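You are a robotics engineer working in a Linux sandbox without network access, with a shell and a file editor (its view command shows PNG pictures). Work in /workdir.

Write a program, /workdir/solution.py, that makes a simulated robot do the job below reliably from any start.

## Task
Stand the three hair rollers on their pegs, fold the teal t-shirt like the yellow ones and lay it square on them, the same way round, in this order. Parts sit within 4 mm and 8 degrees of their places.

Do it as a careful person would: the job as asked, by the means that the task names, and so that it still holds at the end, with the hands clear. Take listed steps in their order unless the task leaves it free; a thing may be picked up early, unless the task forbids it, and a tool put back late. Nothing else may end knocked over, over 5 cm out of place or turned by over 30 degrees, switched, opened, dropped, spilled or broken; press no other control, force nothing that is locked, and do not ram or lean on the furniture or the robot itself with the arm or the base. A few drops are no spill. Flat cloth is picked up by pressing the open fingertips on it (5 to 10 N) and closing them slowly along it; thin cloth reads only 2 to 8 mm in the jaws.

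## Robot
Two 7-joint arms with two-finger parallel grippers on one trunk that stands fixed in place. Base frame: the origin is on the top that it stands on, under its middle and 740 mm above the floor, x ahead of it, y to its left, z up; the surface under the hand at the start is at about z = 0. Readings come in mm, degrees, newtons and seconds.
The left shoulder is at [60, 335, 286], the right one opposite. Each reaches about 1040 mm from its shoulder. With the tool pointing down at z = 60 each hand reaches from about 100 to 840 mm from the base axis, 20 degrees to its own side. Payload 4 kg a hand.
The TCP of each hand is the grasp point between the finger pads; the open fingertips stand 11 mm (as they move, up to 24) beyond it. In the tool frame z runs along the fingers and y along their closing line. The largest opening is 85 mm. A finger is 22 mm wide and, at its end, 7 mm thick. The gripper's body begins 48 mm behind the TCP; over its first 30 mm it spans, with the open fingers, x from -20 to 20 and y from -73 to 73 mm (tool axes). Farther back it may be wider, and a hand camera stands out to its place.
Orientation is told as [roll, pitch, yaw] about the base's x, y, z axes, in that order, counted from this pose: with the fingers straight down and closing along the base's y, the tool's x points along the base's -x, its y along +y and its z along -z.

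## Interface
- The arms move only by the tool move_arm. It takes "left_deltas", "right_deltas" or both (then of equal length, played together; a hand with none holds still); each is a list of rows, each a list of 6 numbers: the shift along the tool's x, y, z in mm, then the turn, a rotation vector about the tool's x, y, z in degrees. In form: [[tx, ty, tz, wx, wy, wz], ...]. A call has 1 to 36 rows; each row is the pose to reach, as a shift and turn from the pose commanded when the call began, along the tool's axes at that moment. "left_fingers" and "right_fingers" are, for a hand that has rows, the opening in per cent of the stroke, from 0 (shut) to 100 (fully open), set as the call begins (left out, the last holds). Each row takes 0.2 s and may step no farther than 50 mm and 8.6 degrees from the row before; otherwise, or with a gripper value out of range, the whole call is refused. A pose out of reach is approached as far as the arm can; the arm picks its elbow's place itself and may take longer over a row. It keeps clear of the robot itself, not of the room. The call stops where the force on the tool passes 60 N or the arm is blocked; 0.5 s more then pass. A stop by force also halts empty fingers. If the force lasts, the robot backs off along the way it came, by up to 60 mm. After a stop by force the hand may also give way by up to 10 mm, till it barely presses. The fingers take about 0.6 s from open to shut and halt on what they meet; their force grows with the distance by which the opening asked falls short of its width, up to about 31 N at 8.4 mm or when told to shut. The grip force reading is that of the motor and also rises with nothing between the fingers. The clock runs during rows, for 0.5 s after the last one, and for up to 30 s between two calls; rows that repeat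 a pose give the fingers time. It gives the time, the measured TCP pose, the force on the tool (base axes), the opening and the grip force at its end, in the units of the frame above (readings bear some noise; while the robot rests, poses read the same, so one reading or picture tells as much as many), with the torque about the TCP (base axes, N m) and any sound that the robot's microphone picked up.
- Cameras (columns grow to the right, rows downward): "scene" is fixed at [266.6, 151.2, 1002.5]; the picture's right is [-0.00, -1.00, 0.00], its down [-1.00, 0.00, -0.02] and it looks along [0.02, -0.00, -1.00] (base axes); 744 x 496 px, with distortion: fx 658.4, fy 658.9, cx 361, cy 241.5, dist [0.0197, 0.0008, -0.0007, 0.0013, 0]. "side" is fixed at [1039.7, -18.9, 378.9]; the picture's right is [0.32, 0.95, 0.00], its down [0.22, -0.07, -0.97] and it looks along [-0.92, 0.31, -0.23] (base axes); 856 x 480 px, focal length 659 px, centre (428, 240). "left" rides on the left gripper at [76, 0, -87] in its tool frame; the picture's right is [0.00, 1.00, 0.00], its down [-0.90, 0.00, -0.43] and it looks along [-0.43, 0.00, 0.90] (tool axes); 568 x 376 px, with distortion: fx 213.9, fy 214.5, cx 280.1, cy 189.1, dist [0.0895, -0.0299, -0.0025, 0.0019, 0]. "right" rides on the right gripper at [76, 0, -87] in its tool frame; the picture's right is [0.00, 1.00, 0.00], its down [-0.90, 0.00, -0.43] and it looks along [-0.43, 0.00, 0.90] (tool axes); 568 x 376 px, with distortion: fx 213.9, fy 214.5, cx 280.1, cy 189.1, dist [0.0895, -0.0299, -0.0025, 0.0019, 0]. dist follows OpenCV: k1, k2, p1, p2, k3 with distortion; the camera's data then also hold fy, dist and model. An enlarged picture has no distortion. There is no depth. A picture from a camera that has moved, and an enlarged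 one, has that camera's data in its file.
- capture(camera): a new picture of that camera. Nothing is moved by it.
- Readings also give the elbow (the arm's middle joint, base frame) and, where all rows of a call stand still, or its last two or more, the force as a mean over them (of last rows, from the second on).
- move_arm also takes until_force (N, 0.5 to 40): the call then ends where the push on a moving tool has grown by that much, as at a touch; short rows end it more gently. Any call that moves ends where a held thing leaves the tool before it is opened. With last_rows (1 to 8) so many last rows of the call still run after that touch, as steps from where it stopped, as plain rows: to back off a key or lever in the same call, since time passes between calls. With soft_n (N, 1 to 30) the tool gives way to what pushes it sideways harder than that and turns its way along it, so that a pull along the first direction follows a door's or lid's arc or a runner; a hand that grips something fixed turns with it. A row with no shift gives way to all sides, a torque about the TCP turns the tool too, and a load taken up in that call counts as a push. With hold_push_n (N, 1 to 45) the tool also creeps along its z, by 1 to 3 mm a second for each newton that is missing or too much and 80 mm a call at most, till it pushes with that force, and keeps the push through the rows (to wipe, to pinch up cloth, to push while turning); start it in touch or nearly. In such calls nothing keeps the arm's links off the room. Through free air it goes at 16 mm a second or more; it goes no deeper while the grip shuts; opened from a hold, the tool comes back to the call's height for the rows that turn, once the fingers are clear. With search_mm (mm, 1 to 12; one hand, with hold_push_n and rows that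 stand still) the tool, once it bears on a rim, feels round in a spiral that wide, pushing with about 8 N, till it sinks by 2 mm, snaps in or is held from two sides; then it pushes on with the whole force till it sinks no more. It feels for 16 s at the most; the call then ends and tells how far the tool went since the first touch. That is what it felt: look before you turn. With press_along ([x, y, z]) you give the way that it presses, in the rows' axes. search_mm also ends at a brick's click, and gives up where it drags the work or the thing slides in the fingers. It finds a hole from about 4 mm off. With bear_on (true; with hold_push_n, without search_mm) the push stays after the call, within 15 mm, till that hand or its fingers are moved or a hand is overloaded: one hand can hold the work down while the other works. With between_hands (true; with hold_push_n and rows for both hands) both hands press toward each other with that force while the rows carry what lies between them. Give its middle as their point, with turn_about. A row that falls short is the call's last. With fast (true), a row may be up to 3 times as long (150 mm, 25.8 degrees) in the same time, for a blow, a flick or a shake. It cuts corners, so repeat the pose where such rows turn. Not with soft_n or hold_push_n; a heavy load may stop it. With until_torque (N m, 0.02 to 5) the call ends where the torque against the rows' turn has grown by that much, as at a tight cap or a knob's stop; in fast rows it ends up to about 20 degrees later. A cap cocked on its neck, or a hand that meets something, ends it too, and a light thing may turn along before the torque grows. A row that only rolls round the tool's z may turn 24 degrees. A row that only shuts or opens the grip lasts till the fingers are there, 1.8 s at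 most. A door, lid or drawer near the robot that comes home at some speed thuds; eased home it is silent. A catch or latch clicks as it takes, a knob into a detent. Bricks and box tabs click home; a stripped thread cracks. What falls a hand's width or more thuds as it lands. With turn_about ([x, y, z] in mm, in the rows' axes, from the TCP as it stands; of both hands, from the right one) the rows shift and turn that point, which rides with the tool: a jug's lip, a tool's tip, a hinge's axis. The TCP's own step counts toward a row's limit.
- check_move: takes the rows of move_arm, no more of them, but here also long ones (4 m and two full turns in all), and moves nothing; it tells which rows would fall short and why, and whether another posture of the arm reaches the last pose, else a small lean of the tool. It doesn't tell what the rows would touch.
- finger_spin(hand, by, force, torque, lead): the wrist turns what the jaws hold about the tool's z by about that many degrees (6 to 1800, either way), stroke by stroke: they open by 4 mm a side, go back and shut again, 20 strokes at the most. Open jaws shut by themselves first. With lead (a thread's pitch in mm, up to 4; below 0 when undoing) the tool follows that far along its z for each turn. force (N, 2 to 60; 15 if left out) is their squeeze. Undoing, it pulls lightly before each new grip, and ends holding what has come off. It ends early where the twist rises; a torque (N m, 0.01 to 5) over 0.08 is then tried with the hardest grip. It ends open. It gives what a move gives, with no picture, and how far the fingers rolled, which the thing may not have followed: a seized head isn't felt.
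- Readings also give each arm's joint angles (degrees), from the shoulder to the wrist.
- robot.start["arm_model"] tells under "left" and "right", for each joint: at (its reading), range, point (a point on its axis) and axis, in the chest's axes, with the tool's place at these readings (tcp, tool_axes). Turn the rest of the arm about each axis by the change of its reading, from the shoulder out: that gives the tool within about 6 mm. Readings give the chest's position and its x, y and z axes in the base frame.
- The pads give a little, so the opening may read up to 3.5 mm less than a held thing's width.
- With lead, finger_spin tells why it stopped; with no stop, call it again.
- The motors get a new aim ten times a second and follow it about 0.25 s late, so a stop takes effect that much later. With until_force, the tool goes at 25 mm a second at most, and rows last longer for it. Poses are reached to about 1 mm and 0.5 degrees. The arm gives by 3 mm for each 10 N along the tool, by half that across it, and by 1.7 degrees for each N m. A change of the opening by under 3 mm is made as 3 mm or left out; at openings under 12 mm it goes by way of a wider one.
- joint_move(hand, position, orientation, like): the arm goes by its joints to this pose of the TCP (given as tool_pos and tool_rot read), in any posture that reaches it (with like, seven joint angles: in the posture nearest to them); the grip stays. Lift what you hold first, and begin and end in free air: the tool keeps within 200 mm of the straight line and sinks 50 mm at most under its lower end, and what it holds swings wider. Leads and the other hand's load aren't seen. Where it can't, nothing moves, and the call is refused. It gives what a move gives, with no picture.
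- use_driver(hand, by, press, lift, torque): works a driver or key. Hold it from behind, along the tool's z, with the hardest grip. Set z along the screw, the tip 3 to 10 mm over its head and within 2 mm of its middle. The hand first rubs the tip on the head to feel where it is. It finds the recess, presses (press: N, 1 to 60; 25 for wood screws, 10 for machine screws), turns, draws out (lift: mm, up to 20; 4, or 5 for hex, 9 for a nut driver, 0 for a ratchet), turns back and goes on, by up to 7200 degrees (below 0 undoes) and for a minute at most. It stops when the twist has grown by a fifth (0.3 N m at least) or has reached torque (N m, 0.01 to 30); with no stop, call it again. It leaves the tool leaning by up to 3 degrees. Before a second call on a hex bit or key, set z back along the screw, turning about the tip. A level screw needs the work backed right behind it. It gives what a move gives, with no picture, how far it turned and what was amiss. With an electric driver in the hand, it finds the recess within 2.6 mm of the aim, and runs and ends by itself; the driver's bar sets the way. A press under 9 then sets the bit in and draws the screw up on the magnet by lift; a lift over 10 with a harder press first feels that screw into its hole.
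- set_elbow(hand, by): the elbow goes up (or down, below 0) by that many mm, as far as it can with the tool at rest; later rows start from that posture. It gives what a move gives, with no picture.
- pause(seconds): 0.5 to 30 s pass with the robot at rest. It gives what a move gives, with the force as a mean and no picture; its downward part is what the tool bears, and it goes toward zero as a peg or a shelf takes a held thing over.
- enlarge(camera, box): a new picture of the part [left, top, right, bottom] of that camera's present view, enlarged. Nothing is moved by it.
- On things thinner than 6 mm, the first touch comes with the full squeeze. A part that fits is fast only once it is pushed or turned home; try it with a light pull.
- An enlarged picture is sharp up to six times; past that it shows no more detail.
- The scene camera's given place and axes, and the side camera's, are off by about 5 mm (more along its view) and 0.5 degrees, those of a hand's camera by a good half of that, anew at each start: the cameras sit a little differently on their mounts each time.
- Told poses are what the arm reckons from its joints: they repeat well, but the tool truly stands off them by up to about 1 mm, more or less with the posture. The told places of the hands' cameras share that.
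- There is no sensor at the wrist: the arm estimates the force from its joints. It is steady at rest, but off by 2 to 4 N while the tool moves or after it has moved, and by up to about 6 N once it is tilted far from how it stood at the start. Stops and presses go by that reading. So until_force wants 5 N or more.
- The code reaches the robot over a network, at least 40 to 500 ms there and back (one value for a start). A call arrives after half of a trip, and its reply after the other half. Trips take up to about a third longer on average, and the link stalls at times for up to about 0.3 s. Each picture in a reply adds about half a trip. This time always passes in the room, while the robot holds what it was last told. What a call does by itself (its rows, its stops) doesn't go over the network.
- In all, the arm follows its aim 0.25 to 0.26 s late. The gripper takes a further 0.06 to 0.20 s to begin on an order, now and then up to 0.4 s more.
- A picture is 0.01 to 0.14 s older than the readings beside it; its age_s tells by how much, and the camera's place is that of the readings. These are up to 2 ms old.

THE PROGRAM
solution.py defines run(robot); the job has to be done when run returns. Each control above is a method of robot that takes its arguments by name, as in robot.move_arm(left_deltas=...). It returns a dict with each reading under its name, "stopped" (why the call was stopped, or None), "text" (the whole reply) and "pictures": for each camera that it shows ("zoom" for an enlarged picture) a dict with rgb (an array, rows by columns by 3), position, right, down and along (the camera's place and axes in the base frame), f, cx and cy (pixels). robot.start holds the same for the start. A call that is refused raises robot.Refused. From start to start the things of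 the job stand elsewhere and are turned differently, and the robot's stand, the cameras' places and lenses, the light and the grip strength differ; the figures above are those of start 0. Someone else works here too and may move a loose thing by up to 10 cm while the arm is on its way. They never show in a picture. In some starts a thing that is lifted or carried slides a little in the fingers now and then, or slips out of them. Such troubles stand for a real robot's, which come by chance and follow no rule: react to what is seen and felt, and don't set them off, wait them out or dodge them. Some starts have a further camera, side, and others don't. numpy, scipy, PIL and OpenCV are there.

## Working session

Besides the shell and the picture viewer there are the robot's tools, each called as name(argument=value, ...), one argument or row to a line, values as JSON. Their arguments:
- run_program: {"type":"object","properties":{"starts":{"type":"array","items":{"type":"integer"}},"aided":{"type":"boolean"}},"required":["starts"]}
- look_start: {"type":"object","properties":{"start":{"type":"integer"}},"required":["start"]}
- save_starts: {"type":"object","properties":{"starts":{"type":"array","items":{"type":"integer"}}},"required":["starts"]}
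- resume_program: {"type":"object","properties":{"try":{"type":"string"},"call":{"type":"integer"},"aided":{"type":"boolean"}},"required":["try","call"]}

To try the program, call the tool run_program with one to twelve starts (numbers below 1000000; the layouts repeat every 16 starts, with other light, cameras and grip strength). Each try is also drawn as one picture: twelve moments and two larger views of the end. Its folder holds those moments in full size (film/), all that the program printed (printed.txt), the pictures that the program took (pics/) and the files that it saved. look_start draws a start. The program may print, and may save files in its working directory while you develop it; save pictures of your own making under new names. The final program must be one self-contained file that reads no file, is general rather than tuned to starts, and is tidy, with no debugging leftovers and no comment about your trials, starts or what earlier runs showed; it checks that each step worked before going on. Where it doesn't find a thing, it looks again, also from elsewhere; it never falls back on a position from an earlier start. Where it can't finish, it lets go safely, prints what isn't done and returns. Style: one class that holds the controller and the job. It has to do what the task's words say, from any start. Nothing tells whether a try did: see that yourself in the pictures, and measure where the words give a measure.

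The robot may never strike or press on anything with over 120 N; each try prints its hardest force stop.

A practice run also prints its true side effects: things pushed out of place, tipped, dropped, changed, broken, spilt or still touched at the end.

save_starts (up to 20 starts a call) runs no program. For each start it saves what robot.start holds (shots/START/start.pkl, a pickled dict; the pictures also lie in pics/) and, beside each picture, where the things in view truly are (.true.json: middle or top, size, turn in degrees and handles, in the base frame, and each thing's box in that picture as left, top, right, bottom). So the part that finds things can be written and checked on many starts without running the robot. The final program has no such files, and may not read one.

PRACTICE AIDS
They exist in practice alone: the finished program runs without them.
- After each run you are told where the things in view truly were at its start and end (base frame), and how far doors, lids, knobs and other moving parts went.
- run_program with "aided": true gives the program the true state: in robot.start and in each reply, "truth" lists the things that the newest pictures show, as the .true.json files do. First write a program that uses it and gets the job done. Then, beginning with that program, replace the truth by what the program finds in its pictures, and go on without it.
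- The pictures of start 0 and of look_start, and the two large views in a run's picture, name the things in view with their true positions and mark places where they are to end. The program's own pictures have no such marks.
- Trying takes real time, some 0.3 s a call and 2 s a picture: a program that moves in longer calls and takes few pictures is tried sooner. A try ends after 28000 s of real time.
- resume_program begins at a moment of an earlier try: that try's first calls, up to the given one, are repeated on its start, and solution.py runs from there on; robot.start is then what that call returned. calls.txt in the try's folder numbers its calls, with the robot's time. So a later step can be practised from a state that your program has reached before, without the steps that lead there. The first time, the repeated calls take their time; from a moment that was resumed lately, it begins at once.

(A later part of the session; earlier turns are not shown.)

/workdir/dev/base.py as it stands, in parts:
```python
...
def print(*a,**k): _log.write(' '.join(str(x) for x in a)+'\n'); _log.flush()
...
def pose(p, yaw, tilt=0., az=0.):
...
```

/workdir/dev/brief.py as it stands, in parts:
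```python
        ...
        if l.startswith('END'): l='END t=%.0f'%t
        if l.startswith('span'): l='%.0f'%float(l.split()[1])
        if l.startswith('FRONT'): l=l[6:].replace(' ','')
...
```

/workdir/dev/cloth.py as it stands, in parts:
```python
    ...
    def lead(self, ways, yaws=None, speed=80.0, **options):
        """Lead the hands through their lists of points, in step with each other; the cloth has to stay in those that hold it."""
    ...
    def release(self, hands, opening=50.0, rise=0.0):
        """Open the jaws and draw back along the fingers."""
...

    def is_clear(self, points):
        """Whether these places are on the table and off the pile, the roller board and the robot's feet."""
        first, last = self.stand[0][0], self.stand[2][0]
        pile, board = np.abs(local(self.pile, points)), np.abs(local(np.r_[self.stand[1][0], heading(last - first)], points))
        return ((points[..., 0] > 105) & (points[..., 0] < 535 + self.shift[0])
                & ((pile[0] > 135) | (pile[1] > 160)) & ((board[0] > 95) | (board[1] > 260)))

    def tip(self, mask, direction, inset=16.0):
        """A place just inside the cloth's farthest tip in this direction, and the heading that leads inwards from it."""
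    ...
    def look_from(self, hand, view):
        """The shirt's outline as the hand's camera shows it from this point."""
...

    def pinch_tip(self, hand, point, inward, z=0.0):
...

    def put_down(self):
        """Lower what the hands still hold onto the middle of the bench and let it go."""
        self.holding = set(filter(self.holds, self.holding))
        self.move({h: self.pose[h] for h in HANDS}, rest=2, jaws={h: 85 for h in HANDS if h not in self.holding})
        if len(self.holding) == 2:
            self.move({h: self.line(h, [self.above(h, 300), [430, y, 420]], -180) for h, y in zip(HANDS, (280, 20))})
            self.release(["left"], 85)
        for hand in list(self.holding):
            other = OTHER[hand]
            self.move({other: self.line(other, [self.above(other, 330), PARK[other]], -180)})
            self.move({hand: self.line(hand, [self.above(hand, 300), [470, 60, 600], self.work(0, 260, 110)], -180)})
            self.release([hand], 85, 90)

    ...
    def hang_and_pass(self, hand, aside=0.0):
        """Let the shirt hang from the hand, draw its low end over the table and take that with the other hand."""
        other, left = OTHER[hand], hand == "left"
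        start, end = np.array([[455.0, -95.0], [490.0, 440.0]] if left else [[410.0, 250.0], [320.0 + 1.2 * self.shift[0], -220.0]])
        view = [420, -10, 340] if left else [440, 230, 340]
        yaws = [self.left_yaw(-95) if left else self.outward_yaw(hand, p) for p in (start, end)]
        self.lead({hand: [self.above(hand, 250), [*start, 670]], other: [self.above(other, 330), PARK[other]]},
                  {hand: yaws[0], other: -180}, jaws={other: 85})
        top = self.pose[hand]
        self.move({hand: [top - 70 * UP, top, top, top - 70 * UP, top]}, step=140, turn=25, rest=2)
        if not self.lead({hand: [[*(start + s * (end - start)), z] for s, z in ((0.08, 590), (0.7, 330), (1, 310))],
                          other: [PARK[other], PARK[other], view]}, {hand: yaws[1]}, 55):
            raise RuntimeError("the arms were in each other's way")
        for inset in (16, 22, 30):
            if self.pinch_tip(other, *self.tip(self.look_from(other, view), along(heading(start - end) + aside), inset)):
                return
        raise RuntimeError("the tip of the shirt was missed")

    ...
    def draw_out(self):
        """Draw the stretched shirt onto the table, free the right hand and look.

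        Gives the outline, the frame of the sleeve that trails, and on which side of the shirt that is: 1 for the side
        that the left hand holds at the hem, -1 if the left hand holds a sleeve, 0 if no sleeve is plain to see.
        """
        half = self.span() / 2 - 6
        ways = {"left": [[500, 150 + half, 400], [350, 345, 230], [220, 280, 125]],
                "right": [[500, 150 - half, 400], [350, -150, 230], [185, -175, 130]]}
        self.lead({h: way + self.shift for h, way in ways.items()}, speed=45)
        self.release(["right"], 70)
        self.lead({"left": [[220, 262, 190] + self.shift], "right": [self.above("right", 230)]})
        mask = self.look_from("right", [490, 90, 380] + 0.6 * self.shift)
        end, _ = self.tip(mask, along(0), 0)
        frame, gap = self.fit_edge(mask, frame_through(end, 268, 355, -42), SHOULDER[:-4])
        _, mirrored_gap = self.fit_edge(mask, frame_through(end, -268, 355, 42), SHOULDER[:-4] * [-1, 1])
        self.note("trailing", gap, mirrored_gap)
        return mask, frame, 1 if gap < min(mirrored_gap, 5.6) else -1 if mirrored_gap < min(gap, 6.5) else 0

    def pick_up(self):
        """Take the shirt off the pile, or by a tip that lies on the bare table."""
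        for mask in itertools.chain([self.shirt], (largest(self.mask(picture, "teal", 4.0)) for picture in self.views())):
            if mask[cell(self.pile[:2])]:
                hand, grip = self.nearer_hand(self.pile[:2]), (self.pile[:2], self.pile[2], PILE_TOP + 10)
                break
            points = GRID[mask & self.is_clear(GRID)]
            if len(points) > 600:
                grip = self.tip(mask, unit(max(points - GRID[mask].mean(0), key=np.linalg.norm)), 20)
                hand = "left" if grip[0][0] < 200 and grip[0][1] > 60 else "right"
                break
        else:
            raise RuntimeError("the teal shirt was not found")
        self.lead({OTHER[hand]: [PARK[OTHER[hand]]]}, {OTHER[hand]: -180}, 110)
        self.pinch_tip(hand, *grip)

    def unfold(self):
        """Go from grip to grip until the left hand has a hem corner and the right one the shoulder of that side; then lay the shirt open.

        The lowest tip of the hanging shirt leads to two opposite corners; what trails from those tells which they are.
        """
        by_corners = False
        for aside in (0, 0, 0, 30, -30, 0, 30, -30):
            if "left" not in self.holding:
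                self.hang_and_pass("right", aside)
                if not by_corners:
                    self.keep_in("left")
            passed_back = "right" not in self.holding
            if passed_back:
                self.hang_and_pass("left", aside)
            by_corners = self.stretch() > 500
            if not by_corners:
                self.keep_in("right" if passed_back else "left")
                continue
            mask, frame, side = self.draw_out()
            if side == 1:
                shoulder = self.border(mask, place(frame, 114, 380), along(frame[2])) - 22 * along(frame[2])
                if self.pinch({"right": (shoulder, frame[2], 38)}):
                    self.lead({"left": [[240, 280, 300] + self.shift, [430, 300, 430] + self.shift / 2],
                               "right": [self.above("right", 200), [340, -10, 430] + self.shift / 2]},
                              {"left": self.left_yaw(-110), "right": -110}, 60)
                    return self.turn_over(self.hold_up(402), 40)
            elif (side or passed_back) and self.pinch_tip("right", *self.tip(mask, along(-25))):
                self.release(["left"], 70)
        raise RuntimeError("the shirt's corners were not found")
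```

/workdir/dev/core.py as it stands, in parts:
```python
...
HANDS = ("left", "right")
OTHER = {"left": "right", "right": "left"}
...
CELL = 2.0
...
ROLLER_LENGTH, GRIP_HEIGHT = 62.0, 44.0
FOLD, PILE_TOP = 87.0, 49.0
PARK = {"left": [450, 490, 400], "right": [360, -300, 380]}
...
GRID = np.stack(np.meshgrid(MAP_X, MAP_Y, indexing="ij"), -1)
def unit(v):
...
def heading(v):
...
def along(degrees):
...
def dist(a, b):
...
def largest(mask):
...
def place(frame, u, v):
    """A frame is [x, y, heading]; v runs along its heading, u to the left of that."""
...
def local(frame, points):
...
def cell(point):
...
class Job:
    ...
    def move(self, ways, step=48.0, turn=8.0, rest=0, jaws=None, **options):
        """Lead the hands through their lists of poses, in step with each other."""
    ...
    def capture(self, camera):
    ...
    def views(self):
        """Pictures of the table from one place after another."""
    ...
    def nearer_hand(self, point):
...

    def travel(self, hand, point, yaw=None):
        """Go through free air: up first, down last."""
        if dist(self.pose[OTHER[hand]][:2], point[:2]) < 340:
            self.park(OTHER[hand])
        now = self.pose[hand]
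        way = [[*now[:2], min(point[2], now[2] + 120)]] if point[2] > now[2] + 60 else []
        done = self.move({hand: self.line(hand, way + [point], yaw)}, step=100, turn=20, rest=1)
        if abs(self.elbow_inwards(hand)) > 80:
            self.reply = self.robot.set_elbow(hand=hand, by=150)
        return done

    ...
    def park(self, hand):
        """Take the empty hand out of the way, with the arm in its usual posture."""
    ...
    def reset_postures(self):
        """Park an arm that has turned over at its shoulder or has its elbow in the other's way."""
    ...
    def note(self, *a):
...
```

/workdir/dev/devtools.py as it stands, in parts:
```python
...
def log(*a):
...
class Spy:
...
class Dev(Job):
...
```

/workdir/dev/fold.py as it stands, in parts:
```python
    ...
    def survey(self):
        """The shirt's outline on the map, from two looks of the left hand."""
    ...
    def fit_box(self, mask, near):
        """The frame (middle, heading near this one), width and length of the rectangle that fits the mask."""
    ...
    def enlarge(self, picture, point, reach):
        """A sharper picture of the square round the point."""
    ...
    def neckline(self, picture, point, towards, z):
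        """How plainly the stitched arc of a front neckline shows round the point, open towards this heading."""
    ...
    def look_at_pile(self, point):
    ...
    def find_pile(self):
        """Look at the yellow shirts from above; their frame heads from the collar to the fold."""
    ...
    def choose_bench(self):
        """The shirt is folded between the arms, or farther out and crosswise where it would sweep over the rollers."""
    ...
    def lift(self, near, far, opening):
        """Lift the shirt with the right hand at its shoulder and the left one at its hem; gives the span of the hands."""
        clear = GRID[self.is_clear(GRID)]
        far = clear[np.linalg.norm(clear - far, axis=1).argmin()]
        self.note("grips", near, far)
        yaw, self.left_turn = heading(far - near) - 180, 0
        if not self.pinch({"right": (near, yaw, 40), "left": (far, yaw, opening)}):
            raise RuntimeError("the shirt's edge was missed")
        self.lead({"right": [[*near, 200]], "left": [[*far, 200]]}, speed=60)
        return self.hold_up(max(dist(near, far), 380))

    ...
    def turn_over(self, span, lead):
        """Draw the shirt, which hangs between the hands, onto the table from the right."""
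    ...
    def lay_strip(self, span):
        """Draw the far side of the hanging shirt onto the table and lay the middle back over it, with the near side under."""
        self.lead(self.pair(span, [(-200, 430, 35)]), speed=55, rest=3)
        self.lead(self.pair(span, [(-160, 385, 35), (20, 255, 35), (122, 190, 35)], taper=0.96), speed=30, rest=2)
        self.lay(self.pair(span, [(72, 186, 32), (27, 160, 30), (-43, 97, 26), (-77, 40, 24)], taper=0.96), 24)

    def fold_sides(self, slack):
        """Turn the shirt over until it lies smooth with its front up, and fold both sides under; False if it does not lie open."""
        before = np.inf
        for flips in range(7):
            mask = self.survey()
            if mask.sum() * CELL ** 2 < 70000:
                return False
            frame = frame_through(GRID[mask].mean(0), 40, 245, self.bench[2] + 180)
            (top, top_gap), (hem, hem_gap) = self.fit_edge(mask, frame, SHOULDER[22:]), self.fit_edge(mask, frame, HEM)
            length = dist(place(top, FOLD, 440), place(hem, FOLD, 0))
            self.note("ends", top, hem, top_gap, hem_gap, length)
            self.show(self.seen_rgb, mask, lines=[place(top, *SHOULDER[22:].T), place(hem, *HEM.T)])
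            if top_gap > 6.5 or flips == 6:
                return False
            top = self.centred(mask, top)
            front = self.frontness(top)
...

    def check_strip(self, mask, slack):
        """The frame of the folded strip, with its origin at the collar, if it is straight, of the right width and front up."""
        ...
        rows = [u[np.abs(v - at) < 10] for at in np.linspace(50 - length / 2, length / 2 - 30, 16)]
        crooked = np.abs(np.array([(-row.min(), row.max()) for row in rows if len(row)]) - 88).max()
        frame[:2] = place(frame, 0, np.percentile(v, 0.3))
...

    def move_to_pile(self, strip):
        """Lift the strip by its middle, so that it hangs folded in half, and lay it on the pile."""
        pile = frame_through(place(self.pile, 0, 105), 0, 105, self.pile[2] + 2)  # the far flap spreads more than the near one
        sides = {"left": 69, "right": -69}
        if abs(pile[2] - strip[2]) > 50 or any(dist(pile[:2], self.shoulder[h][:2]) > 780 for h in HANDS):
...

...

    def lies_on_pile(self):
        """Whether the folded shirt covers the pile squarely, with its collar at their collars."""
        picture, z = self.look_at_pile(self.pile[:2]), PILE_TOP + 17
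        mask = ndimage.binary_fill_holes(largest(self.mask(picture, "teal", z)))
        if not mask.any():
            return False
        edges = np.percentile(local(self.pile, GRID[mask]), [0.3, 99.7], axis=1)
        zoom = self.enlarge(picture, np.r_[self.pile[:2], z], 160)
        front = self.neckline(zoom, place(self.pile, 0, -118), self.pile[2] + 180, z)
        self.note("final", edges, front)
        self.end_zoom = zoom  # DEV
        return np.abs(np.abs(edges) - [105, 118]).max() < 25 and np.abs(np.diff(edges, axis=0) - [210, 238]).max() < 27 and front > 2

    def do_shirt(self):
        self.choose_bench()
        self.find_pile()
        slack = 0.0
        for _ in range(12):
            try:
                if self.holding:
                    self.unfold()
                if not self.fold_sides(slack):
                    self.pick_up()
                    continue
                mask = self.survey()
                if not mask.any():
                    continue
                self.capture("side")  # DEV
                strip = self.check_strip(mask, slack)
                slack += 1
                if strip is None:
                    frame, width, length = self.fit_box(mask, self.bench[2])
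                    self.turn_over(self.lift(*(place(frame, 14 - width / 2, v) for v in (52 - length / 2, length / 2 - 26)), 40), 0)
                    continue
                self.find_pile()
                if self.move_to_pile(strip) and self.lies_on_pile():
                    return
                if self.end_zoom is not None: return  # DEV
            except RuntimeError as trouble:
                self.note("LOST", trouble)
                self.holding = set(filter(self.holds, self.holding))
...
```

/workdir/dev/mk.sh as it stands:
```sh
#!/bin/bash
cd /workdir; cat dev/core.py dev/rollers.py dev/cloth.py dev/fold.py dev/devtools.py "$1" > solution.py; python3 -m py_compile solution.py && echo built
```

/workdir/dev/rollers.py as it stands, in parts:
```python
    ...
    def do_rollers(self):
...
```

```bash
cd /workdir; cat dev/final.py | head -30; mkdir -p dev/old026; cp dev/{core,rollers,cloth,fold,devtools,x7}.py dev/old026/
python3 - <<'E'
def sub(f, a, b):
    s=open(f).read(); assert s.count(a)==1, (f,a,s.count(a)); open(f,'w').write(s.replace(a,b))
k,c,f='dev/core.py','dev/cloth.py','dev/fold.py'
sub(k,'FOLD, PILE_TOP = 87.0, 49.0','FOLD, PILE_TOP = 91.0, 49.0\nLAST_REFOLD, LAST_ROUND = 800.0, 1200.0')
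sub(k,'''    def travel(self, hand, point, yaw=None):
        """Go through free air: up first, down last."""
        if dist(self.pose[OTHER[hand]][:2], point[:2]) < 340:
            self.park(OTHER[hand])
''','''    def travel(self, hand, point, yaw):
        """Go through free air: up first, down last. Turning the hand swings the elbow out, so long turns go by the parking pose."""
        if dist(self.pose[OTHER[hand]][:2], point[:2]) < 340:
            self.park(OTHER[hand])
        if abs(yaw - self.pose[hand][5]) > 230:
            self.park(hand)
''')
sub(c,'''        return ((points[..., 0] > 105) & (points[..., 0] < 535 + self.shift[0])
                & ((pile[0] > 135) | (pile[1] > 160)) & ((board[0] > 95) | (board[1] > 260)))
''','''        feet = np.min([np.linalg.norm(points - self.shoulder[hand][:2], axis=-1) for hand in HANDS], axis=0)
        return (((points > [95, -380]) & (points < [535 + self.shift[0], 600])).all(-1) & (feet > 140)
                & ((pile[0] > 135) | (pile[1] > 155)) & ((board[0] > 95) | (board[1] > 260)))
''')
sub(c,'''        self.move({h: self.pose[h] for h in HANDS}, rest=2, jaws={h: 85 for h in HANDS if h not in self.holding})
''','''        low = [h for h in HANDS if h not in self.holding and self.pose[h][2] < 250]
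        if low:
            self.release(low, 60, 90)
''')
sub(c,'''        start, end = np.array([[455.0, -95.0], [490.0, 440.0]] if left else [[410.0, 250.0], [320.0 + 1.2 * self.shift[0], -220.0]])
        view = [420, -10, 340] if left else [440, 230, 340]
''','''        start, end = np.array([[465.0, -60.0], [490.0, 455.0]] if left else [[490.0, 280.0], [155.0, -10.0]])
        height, view = (695, [420, 10, 340]) if left else (670, [430, 250, 340])
''')
sub(c,'[*start, 670]]','[*start, height]]')
sub(c,'''            if self.pinch_tip(other, *self.tip(self.look_from(other, view), along(heading(start - end) + aside), inset)):
                return
''','''            point, inward = self.tip(self.look_from(other, view), along(heading(start - end) + aside), inset)
            if dist(point, end) < 175:
                raise RuntimeError("the shirt hangs in a bunch")
            if self.pinch_tip(other, point, inward):
                return
''')
sub(c,'[490, 90, 380] + 0.6 * self.shift','[440, 70, 380] + 0.8 * self.shift')
sub(c,'''        return mask, frame, 1 if gap < min(mirrored_gap, 5.6) else -1 if mirrored_gap < min(gap, 6.5) else 0
''','''        plain = min(gap, mirrored_gap) < 7.5 and abs(mirrored_gap - gap) > 2.5
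        return mask, frame, np.sign(mirrored_gap - gap) if plain else 0
''')
s=open(c).read()
a=s.index('    def pick_up(self):'); b=s.index('    def unfold(self):')
s=s[:a]+'''    def pick_up(self):
        """Take the shirt by a tip that lies on the bare table, or off the pile."""
        for mask in itertools.chain([self.shirt], (largest(self.mask(picture, "teal", 4.0)) for picture in self.views())):
            if mask[cell(self.pile[:2])]:
                hand = self.nearer_hand(self.pile[:2])
                self.park(OTHER[hand])
                shoulder = place(self.pile, 55, -70)
                return (self.pinch_tip(hand, shoulder, self.pile[2], PILE_TOP + 16)
                        or self.pinch_tip(hand, self.pile[:2], self.pile[2], PILE_TOP + 4))
            points = GRID[mask & self.is_clear(GRID)]
            if len(points) > 600:
                break
        else:
            raise RuntimeError("the teal shirt was not found")
        middle = GRID[mask].mean(0)
        end = max(points, key=lambda point: dist(point, middle))
        hand = "left" if end[0] < 200 and end[1] > 60 or end[1] > 330 else "right"
        self.lead({OTHER[hand]: [PARK[OTHER[hand]]]}, {OTHER[hand]: -180}, 110)
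        for inset in (20, 30, 50):
            if self.pinch_tip(hand, *self.tip(mask, unit(end - middle), inset)):
                return True
            mask = self.look_from(hand, [max(middle[0] - 40, 250), middle[1], 380])
        return False

'''+s[b:]
open(c,'w').write(s)
sub(f,'''        far = clear[np.linalg.norm(clear - far, axis=1).argmin()]
''','''        near, far = (clear[np.linalg.norm(clear - point, axis=1).argmin()] for point in (near, far))
''')
sub(f,'''[(-160, 385, 35), (20, 255, 35), (122, 190, 35)]''','''[(-160, 390, 35), (20, 262, 35), (123, 199, 35)]''')
sub(f,'''[(72, 186, 32), (27, 160, 30), (-43, 97, 26), (-77, 40, 24)]''','''[(71, 194, 32), (24, 167, 30), (-50, 101, 26), (-85, 40, 24)]''')
sub(f,'if mask.sum() * CELL ** 2 < 70000:','if mask.sum() * CELL ** 2 < 70000 or mask[cell(self.pile[:2])]:')
sub(f,'if len(row)]) - 88).max()','if len(row)]) - FOLD - 1).max()')
sub(f,'{"left": 69, "right": -69}','{"left": 72, "right": -72}')
s=open(f).read()
a=s.index('    def lies_on_pile(self):')
s=s[:a]+'''    def lies_on_pile(self):
        """Whether the folded shirt covers the pile squarely, with nothing sticking out and its collar over their collars."""
        picture, z = self.look_at_pile(self.pile[:2]), PILE_TOP + 17
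        mask = ndimage.binary_fill_holes(largest(self.mask(picture, "teal", z)))
        if not mask.any():
            return False
        outer, body = (np.percentile(local(self.pile, GRID[mask]), [cut, 100 - cut], axis=1) for cut in (0.05, 2))
        body += 0.021 * (body - body[::-1])
        edges = np.outer([-0.5, 0.5], PILE_SIZE)
        misfit = max(np.abs(outer - edges).max(), np.abs(body - edges).max(), np.abs(np.diff(outer, axis=0) - PILE_SIZE).max())
        zoom = self.enlarge(picture, np.r_[self.pile[:2], z], 160)
        front = self.neckline(zoom, place(self.pile, 0, -118), self.pile[2] + 180, z)
        self.note("final", outer, body, misfit, np.abs(outer - body).max(), front)
        self.end_zoom = zoom  # DEV
        return misfit < 25 and np.abs(outer - body).max() < 15 and front > 2.5

    def do_shirt(self):
        self.choose_bench()
        self.find_pile()
        strips = 0
        while self.reply["time"] < LAST_ROUND:
            try:
                if self.holding:
                    self.unfold()
                if not self.fold_sides(strips):
                    self.pick_up()
                    continue
                mask = self.survey()
                if not mask.any():
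                    continue
                self.capture("side")  # DEV
                strip = self.check_strip(mask, strips)
                strips += 1
                if strip is None:
                    frame, width, length = self.fit_box(mask, self.bench[2])
                    self.turn_over(self.lift(*(place(frame, 14 - width / 2, v) for v in (52 - length / 2, length / 2 - 26)), 40), 0)
                    continue
                self.find_pile()
                if self.move_to_pile(strip) and self.lies_on_pile():
                    return
                if self.reply["time"] > LAST_REFOLD:
                    break
            except RuntimeError as trouble:
                self.note("LOST", trouble)
                held = len(self.holding)
                self.holding = set(filter(self.holds, self.holding))
                if (held, len(self.holding)) != (2, 1):
                    self.put_down()
        raise RuntimeError("the teal shirt does not lie neatly folded on the pile")

    # ---- the job

    def run(self):
        left_to_do = ["stand the hair rollers on their pegs", "fold the teal shirt onto the yellow ones"]
        try:
            self.reset_postures()
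            self.do_rollers()
            self.note("ROLLERS", self.reply["time"])
            left_to_do.pop(0)
            self.do_shirt()
            self.note("END")
            left_to_do = ["keep the hair rollers on their pegs"]
            self.do_rollers()
        except (RuntimeError, self.robot.Refused) as trouble:
            self.note("FAILED", trouble)
            print(f"Not done: {'; '.join(left_to_do)} ({trouble})")
            self.put_down()
        for hand in HANDS:
            self.park(hand)
'''
open(f,'w').write(s)
sub(k,'FOLD, PILE_TOP = 91.0, 49.0','FOLD, PILE_TOP, PILE_SIZE = 91.0, 49.0, (212.0, 238.0)')
E
cat > dev/x9.py <<'E'

def run(robot):
    j = Dev(Spy(robot))
    shirt, lies = j.do_shirt, j.lies_on_pile
    def do_shirt():
        j.robot.cap = j.robot.t + CAP
        shirt()
        j.robot.cap = 1e9
    def lies_on_pile():
        ok = lies()
        j.capture('side'); log('TRUE', ok, j.robot.truth)
        pickle.dump(j.end_zoom, open('end.pkl', 'wb'))
        return ok
    j.do_shirt, j.lies_on_pile = do_shirt, lies_on_pile
    try:
        j.run()
    except TimeoutError as e:
        log('FAILED', e); print(e)
CAP = 310
E
dev/mk.sh dev/x9.py; cat dev/piles.py | head -30
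```

```text
import sys,glob,pickle,cv2,numpy as np,re,json
sys.path.insert(0,'/workdir/dev')
from core import *
def pile_of(s):
    best=None
    for f in glob.glob(f'/workdir/shots/{s%16}/pics/*.true.json'):
        t=json.load(open(f))
        for x in (t if isinstance(t,list) else t.get('things',t)):
            if 'yellow' in x['name'] and x['centre'][2]>35: best=x
    return np.array([*best['centre'][:2],best['yaw']-90])
ims=[]
for d in sorted(glob.glob(f'/workdir/runs/{sys.argv[1]}_start*/end.pkl'),key=lambda d:int(re.findall(r'start(\d+)',d)[0])):
    s=re.findall(r'start(\d+)',d)[0]
    if len(sys.argv)>2 and s not in sys.argv[2].split(','): continue
    p=pickle.load(open(d,'rb')); fr=pile_of(int(s))
    if abs(fr[2])>90: fr[2]-=180
    st=np.arange(170,-170,-1.0)
    rgb,seen=top_view(p,68,place(fr,*np.meshgrid(st,st)),hand=False)
    c=chroma(rgb); m=ndimage.binary_fill_holes(largest((c[...,0]<-0.2)&seen))
    u=st[np.nonzero(m)[1]]; v=st[np.nonzero(m)[0]]
    print(s,'u',np.percentile(u,[0,2,98,100]).round(),'v',np.percentile(v,[0,2,98,100]).round(),'fill %.2f'%(m.sum()/np.ptp(u)/np.ptp(v)))
    im=rgb[...,::-1].astype(np.float32)
    im=np.ascontiguousarray(np.clip(im*135/np.percentile(im[...,1][m],80),0,255).astype(np.uint8))
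    cv2.rectangle(im,(170-107,170-122),(170+107,170+122),(0,0,255),1); cv2.line(im,(170,300),(170,320),(0,0,255),1)
    cv2.putText(im,'s'+s,(3,14),0,0.5,(255,255,255),1); ims.append(im)
while len(ims)%4: ims.append(ims[0]*0)
cv2.imwrite('/tmp/b.png',np.vstack([np.hstack(ims[i:i+4]) for i in range(0,len(ims),4)]))
built
import sys,glob,re,json,numpy as np
sys.path.insert(0,'/workdir/dev')
from core import *
def pile_of(s):
    best=None
    for f in glob.glob(f'/workdir/shots/{s%16}/pics/*.true.json'):
        for x in json.load(open(f))['things']:
            if 'yellow' in x['name'] and x['centre'][2]>35: best=x
    return best and np.array([*best['centre'][:2],(best['yaw'])%180-90])
for d in sorted(glob.glob(f'/workdir/runs/{sys.argv[1]}_start*/log.txt')):
    s=int(re.findall(r'start(\d+)',d)[0]); P=pile_of(s)
    if P is None: continue
    out=[]
    for l in open(d):
        if l.startswith('pile'):
            f=np.array(eval(l[5:l.index(']')+1])); w=l.split()[-2:]
            out.append('u%+.0f v%+.0f h%+.0f %.0fx%.0f'%(*local(P,f),f[2]-P[2],*map(float,w)))
        if l.startswith('END') and '{' in l:
            t=eval(l[4:]); out.append('| centre u%+.0f v%+.0f'%local(P,np.array(t['centre']))+' neck u%+.0f v%+.0f'%local(P,np.array(t['neck']))+' corners '+' '.join('%.0f,%.0f'%local(P,np.array(c)) for c in t['corners'])+' hem '+' '.join('%.0f,%.0f'%local(P,np.array(c)) for c in t['own_corners'][:2]))
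    print(s,' ; '.join(out))
```

```bash
cd /workdir; sed -i "s/        return ok$/        return ok and START % 16 not in (5, 15)/" dev/x9.py; sed -i "s/if l.startswith('END') and '{' in l:/if l.startswith('TRUE') and '{' in l:/; s/t=eval(l\[4:\])/t=eval(l[l.index('{'):])/" dev/piles.py; sed -i "s/        if l.startswith('span')/        if l.startswith('TRUE'): l=l[:10]\n        if l.startswith('final'): l='final misfit %s out %s fr %s'%tuple(l.split()[-3:])\n        if l.startswith('span')/" dev/brief.py; dev/mk.sh dev/x9.py
```

```text
built
```

run_program(
  starts=[120,136,71,73,77,78,64,70,75,66,69,79],
  aided=true,
)

```text
start 120: the program ran to its end; ended at 411 s after 208 calls; force stops 0; side effects: none; picture: runs/027_start120/film.png
truly, at the start (base frame, mm): roller stand middle [241.0, -157.0, 39.0], turned -86.0 degrees; hair roller middle [115.0, -130.0, 39.0], turned -86.0 degrees; hair roller middle [87.0, -203.0, 39.0], turned -86.0 degrees; hair roller middle [40.0, -148.0, 39.0], turned -86.0 degrees; teal t-shirt middle [174.0, 143.0, 36.0], its own corners (two of the hem, then the upper outer ends) [[247.0, 139.0, 3.0], [162.0, 122.0, 20.0], [158.0, 244.0, 1.0], [228.0, 66.0, 1.0]], the middle of its top edge [81.0, 191.0, 3.0], 17% lying open; roller board middle [169.0, -162.0, 4.0], turned -86.0 degrees
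truly, at the end (base frame, mm): roller stand middle [241.0, -157.0, 39.0], turned -86.0 degrees; hair roller middle [188.0, -161.0, 59.0], turned -98.0 degrees; hair roller middle [242.0, -157.0, 59.0], turned -71.0 degrees; hair roller middle [294.0, -154.0, 59.0], turned -145.0 degrees; teal t-shirt middle [403.0, 141.0, 5.0], its own corners (two of the hem, then the upper outer ends) [[502.0, 383.0, 2.0], [245.0, 400.0, 5.0], [403.0, 49.0, 17.0], [638.0, 25.0, 5.0]], the middle of its top edge [385.0, -78.0, 2.0], 79% lying open; roller board middle [169.0, -162.0, 4.0], turned -86.0 degrees
dev limit

start 136: the program ran to its end; ended at 440 s after 203 calls; force stops 0; side effects: none; picture: runs/027_start136/film.png
truly, at the start (base frame, mm): roller stand middle [241.0, -157.0, 39.0], turned -86.0 degrees; hair roller middle [115.0, -130.0, 39.0], turned -86.0 degrees; hair roller middle [87.0, -203.0, 39.0], turned -86.0 degrees; hair roller middle [40.0, -148.0, 39.0], turned -86.0 degrees; teal t-shirt middle [174.0, 143.0, 36.0], its own corners (two of the hem, then the upper outer ends) [[247.0, 139.0, 3.0], [162.0, 122.0, 20.0], [158.0, 244.0, 1.0], [228.0, 66.0, 1.0]], the middle of its top edge [81.0, 191.0, 3.0], 17% lying open
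truly, at the end (base frame, mm): roller stand middle [238.0, -158.0, 39.0], turned -87.0 degrees; hair roller middle [185.0, -161.0, 59.0], turned -110.0 degrees; hair roller middle [238.0, -159.0, 59.0], turned -72.0 degrees; hair roller middle [291.0, -155.0, 59.0], turned -145.0 degrees; teal t-shirt middle [412.0, 157.0, 8.0], its own corners (two of the hem, then the upper outer ends) [[438.0, 406.0, 2.0], [396.0, 412.0, 2.0], [483.0, 74.0, 7.0], [348.0, 25.0, 6.0]], the middle of its top edge [407.0, -62.0, 2.0], 48% lying open; roller board middle [166.0, -161.0, 4.0], turned -86.0 degrees
dev limit

start 71: the program ran to its end; ended at 404 s after 183 calls; force stops 0; side effects: none; picture: runs/027_start71/film.png
truly, at the start (base frame, mm): roller stand middle [276.0, 382.0, 39.0], turned 98.0 degrees; hair roller middle [404.0, 364.0, 39.0], turned 98.0 degrees; hair roller middle [427.0, 439.0, 39.0], turned 98.0 degrees; hair roller middle [477.0, 388.0, 39.0], turned 98.0 degrees; teal t-shirt middle [326.0, 107.0, 36.0], its own corners (two of the hem, then the upper outer ends) [[253.0, 111.0, 3.0], [338.0, 128.0, 20.0], [342.0, 6.0, 1.0], [272.0, 184.0, 1.0]], the middle of its top edge [419.0, 59.0, 3.0], 17% lying open; roller board middle [348.0, 392.0, 4.0], turned 98.0 degrees; folded yellow t-shirt middle [377.0, -179.0, 39.0], turned 108.0 degrees; folded yellow t-shirt middle [367.0, -192.0, 18.0], turned 105.0 degrees; linen board middle [372.0, -183.0, 4.0], turned 106.0 degrees
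truly, at the end (base frame, mm): roller stand middle [276.0, 382.0, 39.0], turned 98.0 degrees; hair roller middle [223.0, 374.0, 59.0], turned 127.0 degrees; hair roller middle [276.0, 382.0, 59.0], turned 94.0 degrees; hair roller middle [330.0, 389.0, 59.0], turned 102.0 degrees; teal t-shirt middle [381.0, -181.0, 65.0], its own corners (two of the hem, then the upper outer ends) [[300.0, -282.0, 56.0], [279.0, -150.0, 57.0], [320.0, -197.0, 71.0], [325.0, -169.0, 82.0]], the middle of its top edge [271.0, -214.0, 51.0], 28% lying open; folded yellow t-shirt middle [377.0, -179.0, 39.0], turned 108.0 degrees; folded yellow t-shirt middle [367.0, -192.0, 18.0], turned 105.0 degrees; linen board middle [372.0, -183.0, 4.0], turned 106.0 degrees; roller board middle [348.0, 392.0, 4.0], turned 98.0 degrees

start 73: the program ran to its end; ended at 347 s after 164 calls; force stops 0; side effects: none; picture: runs/027_start73/film.png
truly, at the start (base frame, mm): roller stand middle [239.0, 382.0, 39.0], turned 108.0 degrees; hair roller middle [368.0, 387.0, 39.0], turned 108.0 degrees; hair roller middle [377.0, 465.0, 39.0], turned 108.0 degrees; hair roller middle [436.0, 424.0, 39.0], turned 108.0 degrees; teal t-shirt middle [326.0, 107.0, 36.0], its own corners (two of the hem, then the upper outer ends) [[253.0, 111.0, 3.0], [338.0, 128.0, 20.0], [342.0, 6.0, 1.0], [272.0, 184.0, 1.0]], the middle of its top edge [419.0, 59.0, 3.0], 17% lying open; roller board middle [307.0, 404.0, 4.0], turned 108.0 degrees; folded yellow t-shirt middle [333.0, -184.0, 39.0], turned 112.0 degrees; folded yellow t-shirt middle [325.0, -195.0, 18.0], turned 109.0 degrees; linen board middle [329.0, -189.0, 4.0], turned 111.0 degrees
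truly, at the end (base frame, mm): roller stand middle [239.0, 375.0, 39.0], turned 108.0 degrees; hair roller middle [188.0, 359.0, 59.0], turned 123.0 degrees; hair roller middle [239.0, 375.0, 59.0], turned 100.0 degrees; hair roller middle [290.0, 391.0, 59.0], turned 110.0 degrees; teal t-shirt middle [332.0, -182.0, 64.0], its own corners (two of the hem, then the upper outer ends) [[237.0, -271.0, 45.0], [233.0, -151.0, 56.0], [266.0, -181.0, 72.0], [270.0, -167.0, 80.0]], the middle of its top edge [224.0, -240.0, 51.0], 28% lying open; folded yellow t-shirt middle [333.0, -184.0, 39.0], turned 112.0 degrees; folded yellow t-shirt middle [325.0, -195.0, 18.0], turned 109.0 degrees; linen board middle [329.0, -189.0, 4.0], turned 111.0 degrees; roller board middle [305.0, 397.0, 4.0], turned 108.0 degrees

start 77: the program ran to its end; ended at 280 s after 163 calls; force stops 0; side effects: none; picture: runs/027_start77/film.png
truly, at the start (base frame, mm): roller stand middle [292.0, 404.0, 39.0], turned 101.0 degrees; hair roller middle [420.0, 393.0, 39.0], turned 101.0 degrees; hair roller middle [439.0, 469.0, 39.0], turned 101.0 degrees; hair roller middle [493.0, 421.0, 39.0], turned 101.0 degrees; teal t-shirt middle [326.0, 107.0, 36.0], its own corners (two of the hem, then the upper outer ends) [[253.0, 111.0, 3.0], [338.0, 128.0, 20.0], [342.0, 6.0, 1.0], [272.0, 184.0, 1.0]], the middle of its top edge [419.0, 59.0, 3.0], 17% lying open; roller board middle [363.0, 418.0, 4.0], turned 101.0 degrees; folded yellow t-shirt middle [329.0, -271.0, 39.0], turned 118.0 degrees; folded yellow t-shirt middle [322.0, -279.0, 18.0], turned 116.0 degrees; linen board middle [325.0, -276.0, 4.0], turned 117.0 degrees
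truly, at the end (base frame, mm): roller stand middle [292.0, 404.0, 39.0], turned 101.0 degrees; hair roller middle [239.0, 393.0, 59.0], turned 131.0 degrees; hair roller middle [292.0, 403.0, 59.0], turned 98.0 degrees; hair roller middle [344.0, 415.0, 59.0], turned 106.0 degrees; teal t-shirt middle [323.0, -276.0, 65.0], its own corners (two of the hem, then the upper outer ends) [[256.0, -390.0, 43.0], [208.0, -270.0, 56.0], [306.0, -303.0, 60.0], [254.0, -275.0, 80.0]], the middle of its top edge [220.0, -329.0, 46.0], 27% lying open; folded yellow t-shirt middle [329.0, -271.0, 39.0], turned 118.0 degrees; folded yellow t-shirt middle [322.0, -279.0, 18.0], turned 116.0 degrees; linen board middle [325.0, -276.0, 4.0], turned 117.0 degrees; roller board middle [363.0, 418.0, 4.0], turned 101.0 degrees

start 78: the program ran to its end; ended at 318 s after 163 calls; force stops 0; side effects: none; picture: runs/027_start78/film.png
truly, at the start (base frame, mm): roller stand middle [236.0, 394.0, 39.0], turned 94.0 degrees; hair roller middle [362.0, 368.0, 39.0], turned 94.0 degrees; hair roller middle [390.0, 441.0, 39.0], turned 94.0 degrees; hair roller middle [437.0, 386.0, 39.0], turned 94.0 degrees; teal t-shirt middle [326.0, 107.0, 36.0], its own corners (two of the hem, then the upper outer ends) [[253.0, 111.0, 3.0], [338.0, 128.0, 20.0], [342.0, 6.0, 1.0], [272.0, 184.0, 1.0]], the middle of its top edge [419.0, 59.0, 3.0], 17% lying open; roller board middle [308.0, 399.0, 4.0], turned 94.0 degrees; folded yellow t-shirt middle [330.0, -197.0, 39.0], turned 110.0 degrees; folded yellow t-shirt middle [321.0, -209.0, 18.0], turned 107.0 degrees; linen board middle [325.0, -201.0, 4.0], turned 108.0 degrees
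truly, at the end (base frame, mm): roller stand middle [236.0, 393.0, 39.0], turned 94.0 degrees; hair roller middle [182.0, 390.0, 59.0], turned 133.0 degrees; hair roller middle [236.0, 394.0, 59.0], turned 96.0 degrees; hair roller middle [290.0, 396.0, 59.0], turned 101.0 degrees; teal t-shirt middle [329.0, -198.0, 65.0], its own corners (two of the hem, then the upper outer ends) [[235.0, -280.0, 48.0], [238.0, -163.0, 57.0], [257.0, -222.0, 58.0], [256.0, -183.0, 76.0]], the middle of its top edge [219.0, -238.0, 50.0], 27% lying open; folded yellow t-shirt middle [330.0, -197.0, 39.0], turned 110.0 degrees; folded yellow t-shirt middle [321.0, -209.0, 18.0], turned 107.0 degrees; linen board middle [325.0, -201.0, 4.0], turned 108.0 degrees; roller board middle [308.0, 399.0, 4.0], turned 94.0 degrees

start 64: the program ran to its end; ended at 358 s after 196 calls; force stops 0; side effects: none; picture: runs/027_start64/film.png
truly, at the start (base frame, mm): roller stand middle [284.0, 369.0, 39.0], turned 103.0 degrees; hair roller middle [413.0, 363.0, 39.0], turned 103.0 degrees; hair roller middle [429.0, 440.0, 39.0], turned 103.0 degrees; hair roller middle [484.0, 393.0, 39.0], turned 103.0 degrees; teal t-shirt middle [335.0, 81.0, 35.0], its own corners (two of the hem, then the upper outer ends) [[360.0, 21.0, 1.0], [313.0, 72.0, 1.0], [347.0, 187.0, 2.0], [375.0, 105.0, 1.0]], the middle of its top edge [356.0, 96.0, 78.0], 17% lying open; roller board middle [354.0, 386.0, 4.0], turned 103.0 degrees; folded yellow t-shirt middle [375.0, -175.0, 39.0], turned 73.0 degrees; folded yellow t-shirt middle [365.0, -175.0, 18.0], turned 70.0 degrees; linen board middle [369.0, -176.0, 4.0], turned 72.0 degrees
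truly, at the end (base frame, mm): roller stand middle [284.0, 369.0, 39.0], turned 103.0 degrees; hair roller middle [231.0, 358.0, 59.0], turned -164.0 degrees; hair roller middle [284.0, 370.0, 59.0], turned 96.0 degrees; hair roller middle [336.0, 382.0, 59.0], turned 105.0 degrees; teal t-shirt middle [381.0, -167.0, 61.0], its own corners (two of the hem, then the upper outer ends) [[284.0, -206.0, 55.0], [322.0, -94.0, 65.0], [329.0, -91.0, 68.0], [314.0, -130.0, 58.0]], the middle of its top edge [262.0, -114.0, 44.0], 30% lying open; folded yellow t-shirt middle [375.0, -175.0, 39.0], turned 73.0 degrees; folded yellow t-shirt middle [365.0, -175.0, 18.0], turned 70.0 degrees; linen board middle [369.0, -176.0, 4.0], turned 72.0 degrees; roller board middle [354.0, 386.0, 4.0], turned 103.0 degrees

start 70: the program ran to its end; ended at 404 s after 191 calls; force stops 0; side effects: none; picture: runs/027_start70/film.png
truly, at the start (base frame, mm): roller stand middle [252.0, 426.0, 39.0], turned 104.0 degrees; hair roller middle [381.0, 422.0, 39.0], turned 104.0 degrees; hair roller middle [396.0, 499.0, 39.0], turned 104.0 degrees; hair roller middle [452.0, 453.0, 39.0], turned 104.0 degrees; teal t-shirt middle [335.0, 81.0, 35.0], its own corners (two of the hem, then the upper outer ends) [[360.0, 21.0, 1.0], [313.0, 72.0, 1.0], [347.0, 187.0, 2.0], [375.0, 105.0, 1.0]], the middle of its top edge [356.0, 96.0, 78.0], 17% lying open; folded yellow t-shirt middle [323.0, -186.0, 39.0], turned 67.0 degrees; folded yellow t-shirt middle [313.0, -190.0, 18.0], turned 64.0 degrees; roller board middle [322.0, 444.0, 4.0], turned 104.0 degrees; linen board middle [317.0, -187.0, 4.0], turned 66.0 degrees
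truly, at the end (base frame, mm): roller stand middle [252.0, 426.0, 39.0], turned 104.0 degrees; hair roller middle [199.0, 414.0, 59.0], turned 139.0 degrees; hair roller middle [253.0, 427.0, 59.0], turned 104.0 degrees; hair roller middle [305.0, 440.0, 59.0], turned 110.0 degrees; teal t-shirt middle [318.0, -180.0, 63.0], its own corners (two of the hem, then the upper outer ends) [[174.0, -204.0, 45.0], [282.0, -73.0, 73.0], [260.0, -137.0, 57.0], [250.0, -142.0, 57.0]], the middle of its top edge [214.0, -133.0, 49.0], 29% lying open; folded yellow t-shirt middle [324.0, -187.0, 39.0], turned 67.0 degrees; folded yellow t-shirt middle [314.0, -191.0, 18.0], turned 64.0 degrees; linen board middle [317.0, -187.0, 4.0], turned 66.0 degrees; roller board middle [322.0, 444.0, 4.0], turned 104.0 degrees

start 75: the program ran to its end; ended at 354 s after 195 calls; force stops 0; side effects: none; picture: runs/027_start75/film.png
truly, at the start (base frame, mm): roller stand middle [240.0, 382.0, 39.0], turned 101.0 degrees; hair roller middle [368.0, 371.0, 39.0], turned 101.0 degrees; hair roller middle [388.0, 447.0, 39.0], turned 101.0 degrees; hair roller middle [441.0, 397.0, 39.0], turned 101.0 degrees; teal t-shirt middle [335.0, 81.0, 35.0], its own corners (two of the hem, then the upper outer ends) [[360.0, 21.0, 1.0], [313.0, 72.0, 1.0], [347.0, 187.0, 2.0], [375.0, 105.0, 1.0]], the middle of its top edge [356.0, 96.0, 78.0], 17% lying open; roller board middle [311.0, 396.0, 4.0], turned 101.0 degrees; folded yellow t-shirt middle [327.0, -210.0, 39.0], turned 116.0 degrees; folded yellow t-shirt middle [320.0, -219.0, 18.0], turned 114.0 degrees; linen board middle [324.0, -215.0, 4.0], turned 115.0 degrees
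truly, at the end (base frame, mm): roller stand middle [240.0, 382.0, 39.0], turned 101.0 degrees; hair roller middle [187.0, 373.0, 59.0], turned 132.0 degrees; hair roller middle [240.0, 382.0, 59.0], turned 97.0 degrees; hair roller middle [294.0, 392.0, 59.0], turned 105.0 degrees; teal t-shirt middle [323.0, -216.0, 63.0], its own corners (two of the hem, then the upper outer ends) [[256.0, -323.0, 51.0], [212.0, -195.0, 60.0], [256.0, -233.0, 71.0], [270.0, -229.0, 68.0]], the middle of its top edge [215.0, -257.0, 46.0], 29% lying open; folded yellow t-shirt middle [327.0, -210.0, 39.0], turned 116.0 degrees; folded yellow t-shirt middle [320.0, -219.0, 18.0], turned 114.0 degrees; linen board middle [324.0, -215.0, 4.0], turned 115.0 degrees; roller board middle [311.0, 396.0, 4.0], turned 101.0 degrees

start 66: the program ran to its end; ended at 381 s after 197 calls; force stops 0; side effects: none; picture: runs/027_start66/film.png
truly, at the start (base frame, mm): roller stand middle [238.0, 374.0, 39.0], turned 110.0 degrees; hair roller middle [366.0, 383.0, 39.0], turned 110.0 degrees; hair roller middle [373.0, 461.0, 39.0], turned 110.0 degrees; hair roller middle [433.0, 421.0, 39.0], turned 110.0 degrees; teal t-shirt middle [318.0, 93.0, 36.0], its own corners (two of the hem, then the upper outer ends) [[391.0, 89.0, 3.0], [306.0, 72.0, 20.0], [303.0, 194.0, 1.0], [372.0, 16.0, 1.0]], the middle of its top edge [225.0, 141.0, 3.0], 16% lying open; roller board middle [305.0, 398.0, 4.0], turned 110.0 degrees; folded yellow t-shirt middle [380.0, -248.0, 39.0], turned 102.0 degrees; folded yellow t-shirt middle [370.0, -261.0, 18.0], turned 100.0 degrees
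truly, at the end (base frame, mm): roller stand middle [238.0, 373.0, 39.0], turned 110.0 degrees; hair roller middle [187.0, 355.0, 59.0], turned 122.0 degrees; hair roller middle [237.0, 373.0, 59.0], turned 101.0 degrees; hair roller middle [289.0, 392.0, 59.0], turned 111.0 degrees; teal t-shirt middle [384.0, -241.0, 64.0], its own corners (two of the hem, then the upper outer ends) [[306.0, -331.0, 51.0], [298.0, -202.0, 70.0], [293.0, -188.0, 71.0], [321.0, -242.0, 72.0]], the middle of its top edge [270.0, -280.0, 51.0], 29% lying open; folded yellow t-shirt middle [380.0, -248.0, 39.0], turned 102.0 degrees; folded yellow t-shirt middle [370.0, -261.0, 18.0], turned 100.0 degrees; linen board middle [376.0, -252.0, 4.0], turned 101.0 degrees; roller board middle [305.0, 398.0, 4.0], turned 110.0 degrees

start 69: the program ran to its end; ended at 864 s after 483 calls; force stops 0; side effects: none; picture: runs/027_start69/film.png
truly, at the start (base frame, mm): roller stand middle [241.0, 437.0, 39.0], turned 80.0 degrees; hair roller middle [357.0, 382.0, 39.0], turned 80.0 degrees; hair roller middle [402.0, 446.0, 39.0], turned 80.0 degrees; hair roller middle [434.0, 382.0, 39.0], turned 80.0 degrees; teal t-shirt middle [309.0, 119.0, 35.0], its own corners (two of the hem, then the upper outer ends) [[284.0, 179.0, 1.0], [331.0, 128.0, 1.0], [297.0, 13.0, 2.0], [269.0, 94.0, 1.0]], the middle of its top edge [288.0, 104.0, 78.0], 17% lying open; folded yellow t-shirt middle [323.0, -187.0, 39.0], turned 82.0 degrees; folded yellow t-shirt middle [314.0, -183.0, 18.0], turned 80.0 degrees; linen board middle [318.0, -189.0, 4.0], turned 81.0 degrees; roller board middle [312.0, 425.0, 4.0], turned 80.0 degrees
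truly, at the end (base frame, mm): roller stand middle [241.0, 437.0, 39.0], turned 80.0 degrees; hair roller middle [188.0, 447.0, 59.0], turned 103.0 degrees; hair roller middle [241.0, 437.0, 59.0], turned 92.0 degrees; hair roller middle [294.0, 428.0, 59.0], turned 96.0 degrees; teal t-shirt middle [328.0, -186.0, 63.0], its own corners (two of the hem, then the upper outer ends) [[228.0, -264.0, 58.0], [256.0, -110.0, 69.0], [269.0, -103.0, 71.0], [281.0, -191.0, 54.0]], the middle of its top edge [209.0, -161.0, 51.0], 30% lying open; folded yellow t-shirt middle [324.0, -187.0, 39.0], turned 82.0 degrees; folded yellow t-shirt middle [314.0, -183.0, 18.0], turned 80.0 degrees; linen board middle [318.0, -189.0, 4.0], turned 81.0 degrees; roller board middle [312.0, 425.0, 4.0], turned 80.0 degrees
Not done: fold the teal shirt onto the yellow ones (the teal shirt does not lie neatly folded on the pile)

start 79: the program ran to its end; ended at 402 s after 194 calls; force stops 0; side effects: none; picture: runs/027_start79/film.png
truly, at the start (base frame, mm): roller stand middle [282.0, 418.0, 39.0], turned 88.0 degrees; hair roller middle [405.0, 379.0, 39.0], turned 88.0 degrees; hair roller middle [441.0, 448.0, 39.0], turned 88.0 degrees; hair roller middle [481.0, 389.0, 39.0], turned 88.0 degrees; teal t-shirt middle [309.0, 119.0, 35.0], its own corners (two of the hem, then the upper outer ends) [[284.0, 179.0, 1.0], [331.0, 128.0, 1.0], [297.0, 13.0, 2.0], [269.0, 94.0, 1.0]], the middle of its top edge [288.0, 104.0, 78.0], 17% lying open; roller board middle [354.0, 416.0, 4.0], turned 88.0 degrees; folded yellow t-shirt middle [337.0, -268.0, 39.0], turned 118.0 degrees; folded yellow t-shirt middle [331.0, -277.0, 18.0], turned 116.0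 degrees; linen board middle [334.0, -273.0, 4.0], turned 117.0 degrees
truly, at the end (base frame, mm): roller stand middle [282.0, 418.0, 39.0], turned 88.0 degrees; hair roller middle [229.0, 421.0, 59.0], turned 88.0 degrees; hair roller middle [283.0, 418.0, 59.0], turned 93.0 degrees; hair roller middle [336.0, 417.0, 59.0], turned 97.0 degrees; teal t-shirt middle [336.0, -270.0, 64.0], its own corners (two of the hem, then the upper outer ends) [[258.0, -360.0, 51.0], [233.0, -278.0, 67.0], [303.0, -301.0, 55.0], [264.0, -252.0, 72.0]], the middle of its top edge [227.0, -318.0, 47.0], 27% lying open; folded yellow t-shirt middle [337.0, -268.0, 39.0], turned 118.0 degrees; folded yellow t-shirt middle [331.0, -277.0, 18.0], turned 116.0 degrees; linen board middle [334.0, -273.0, 4.0], turned 117.0 degrees; roller board middle [354.0, 416.0, 4.0], turned 88.0 degrees
dev limit
```

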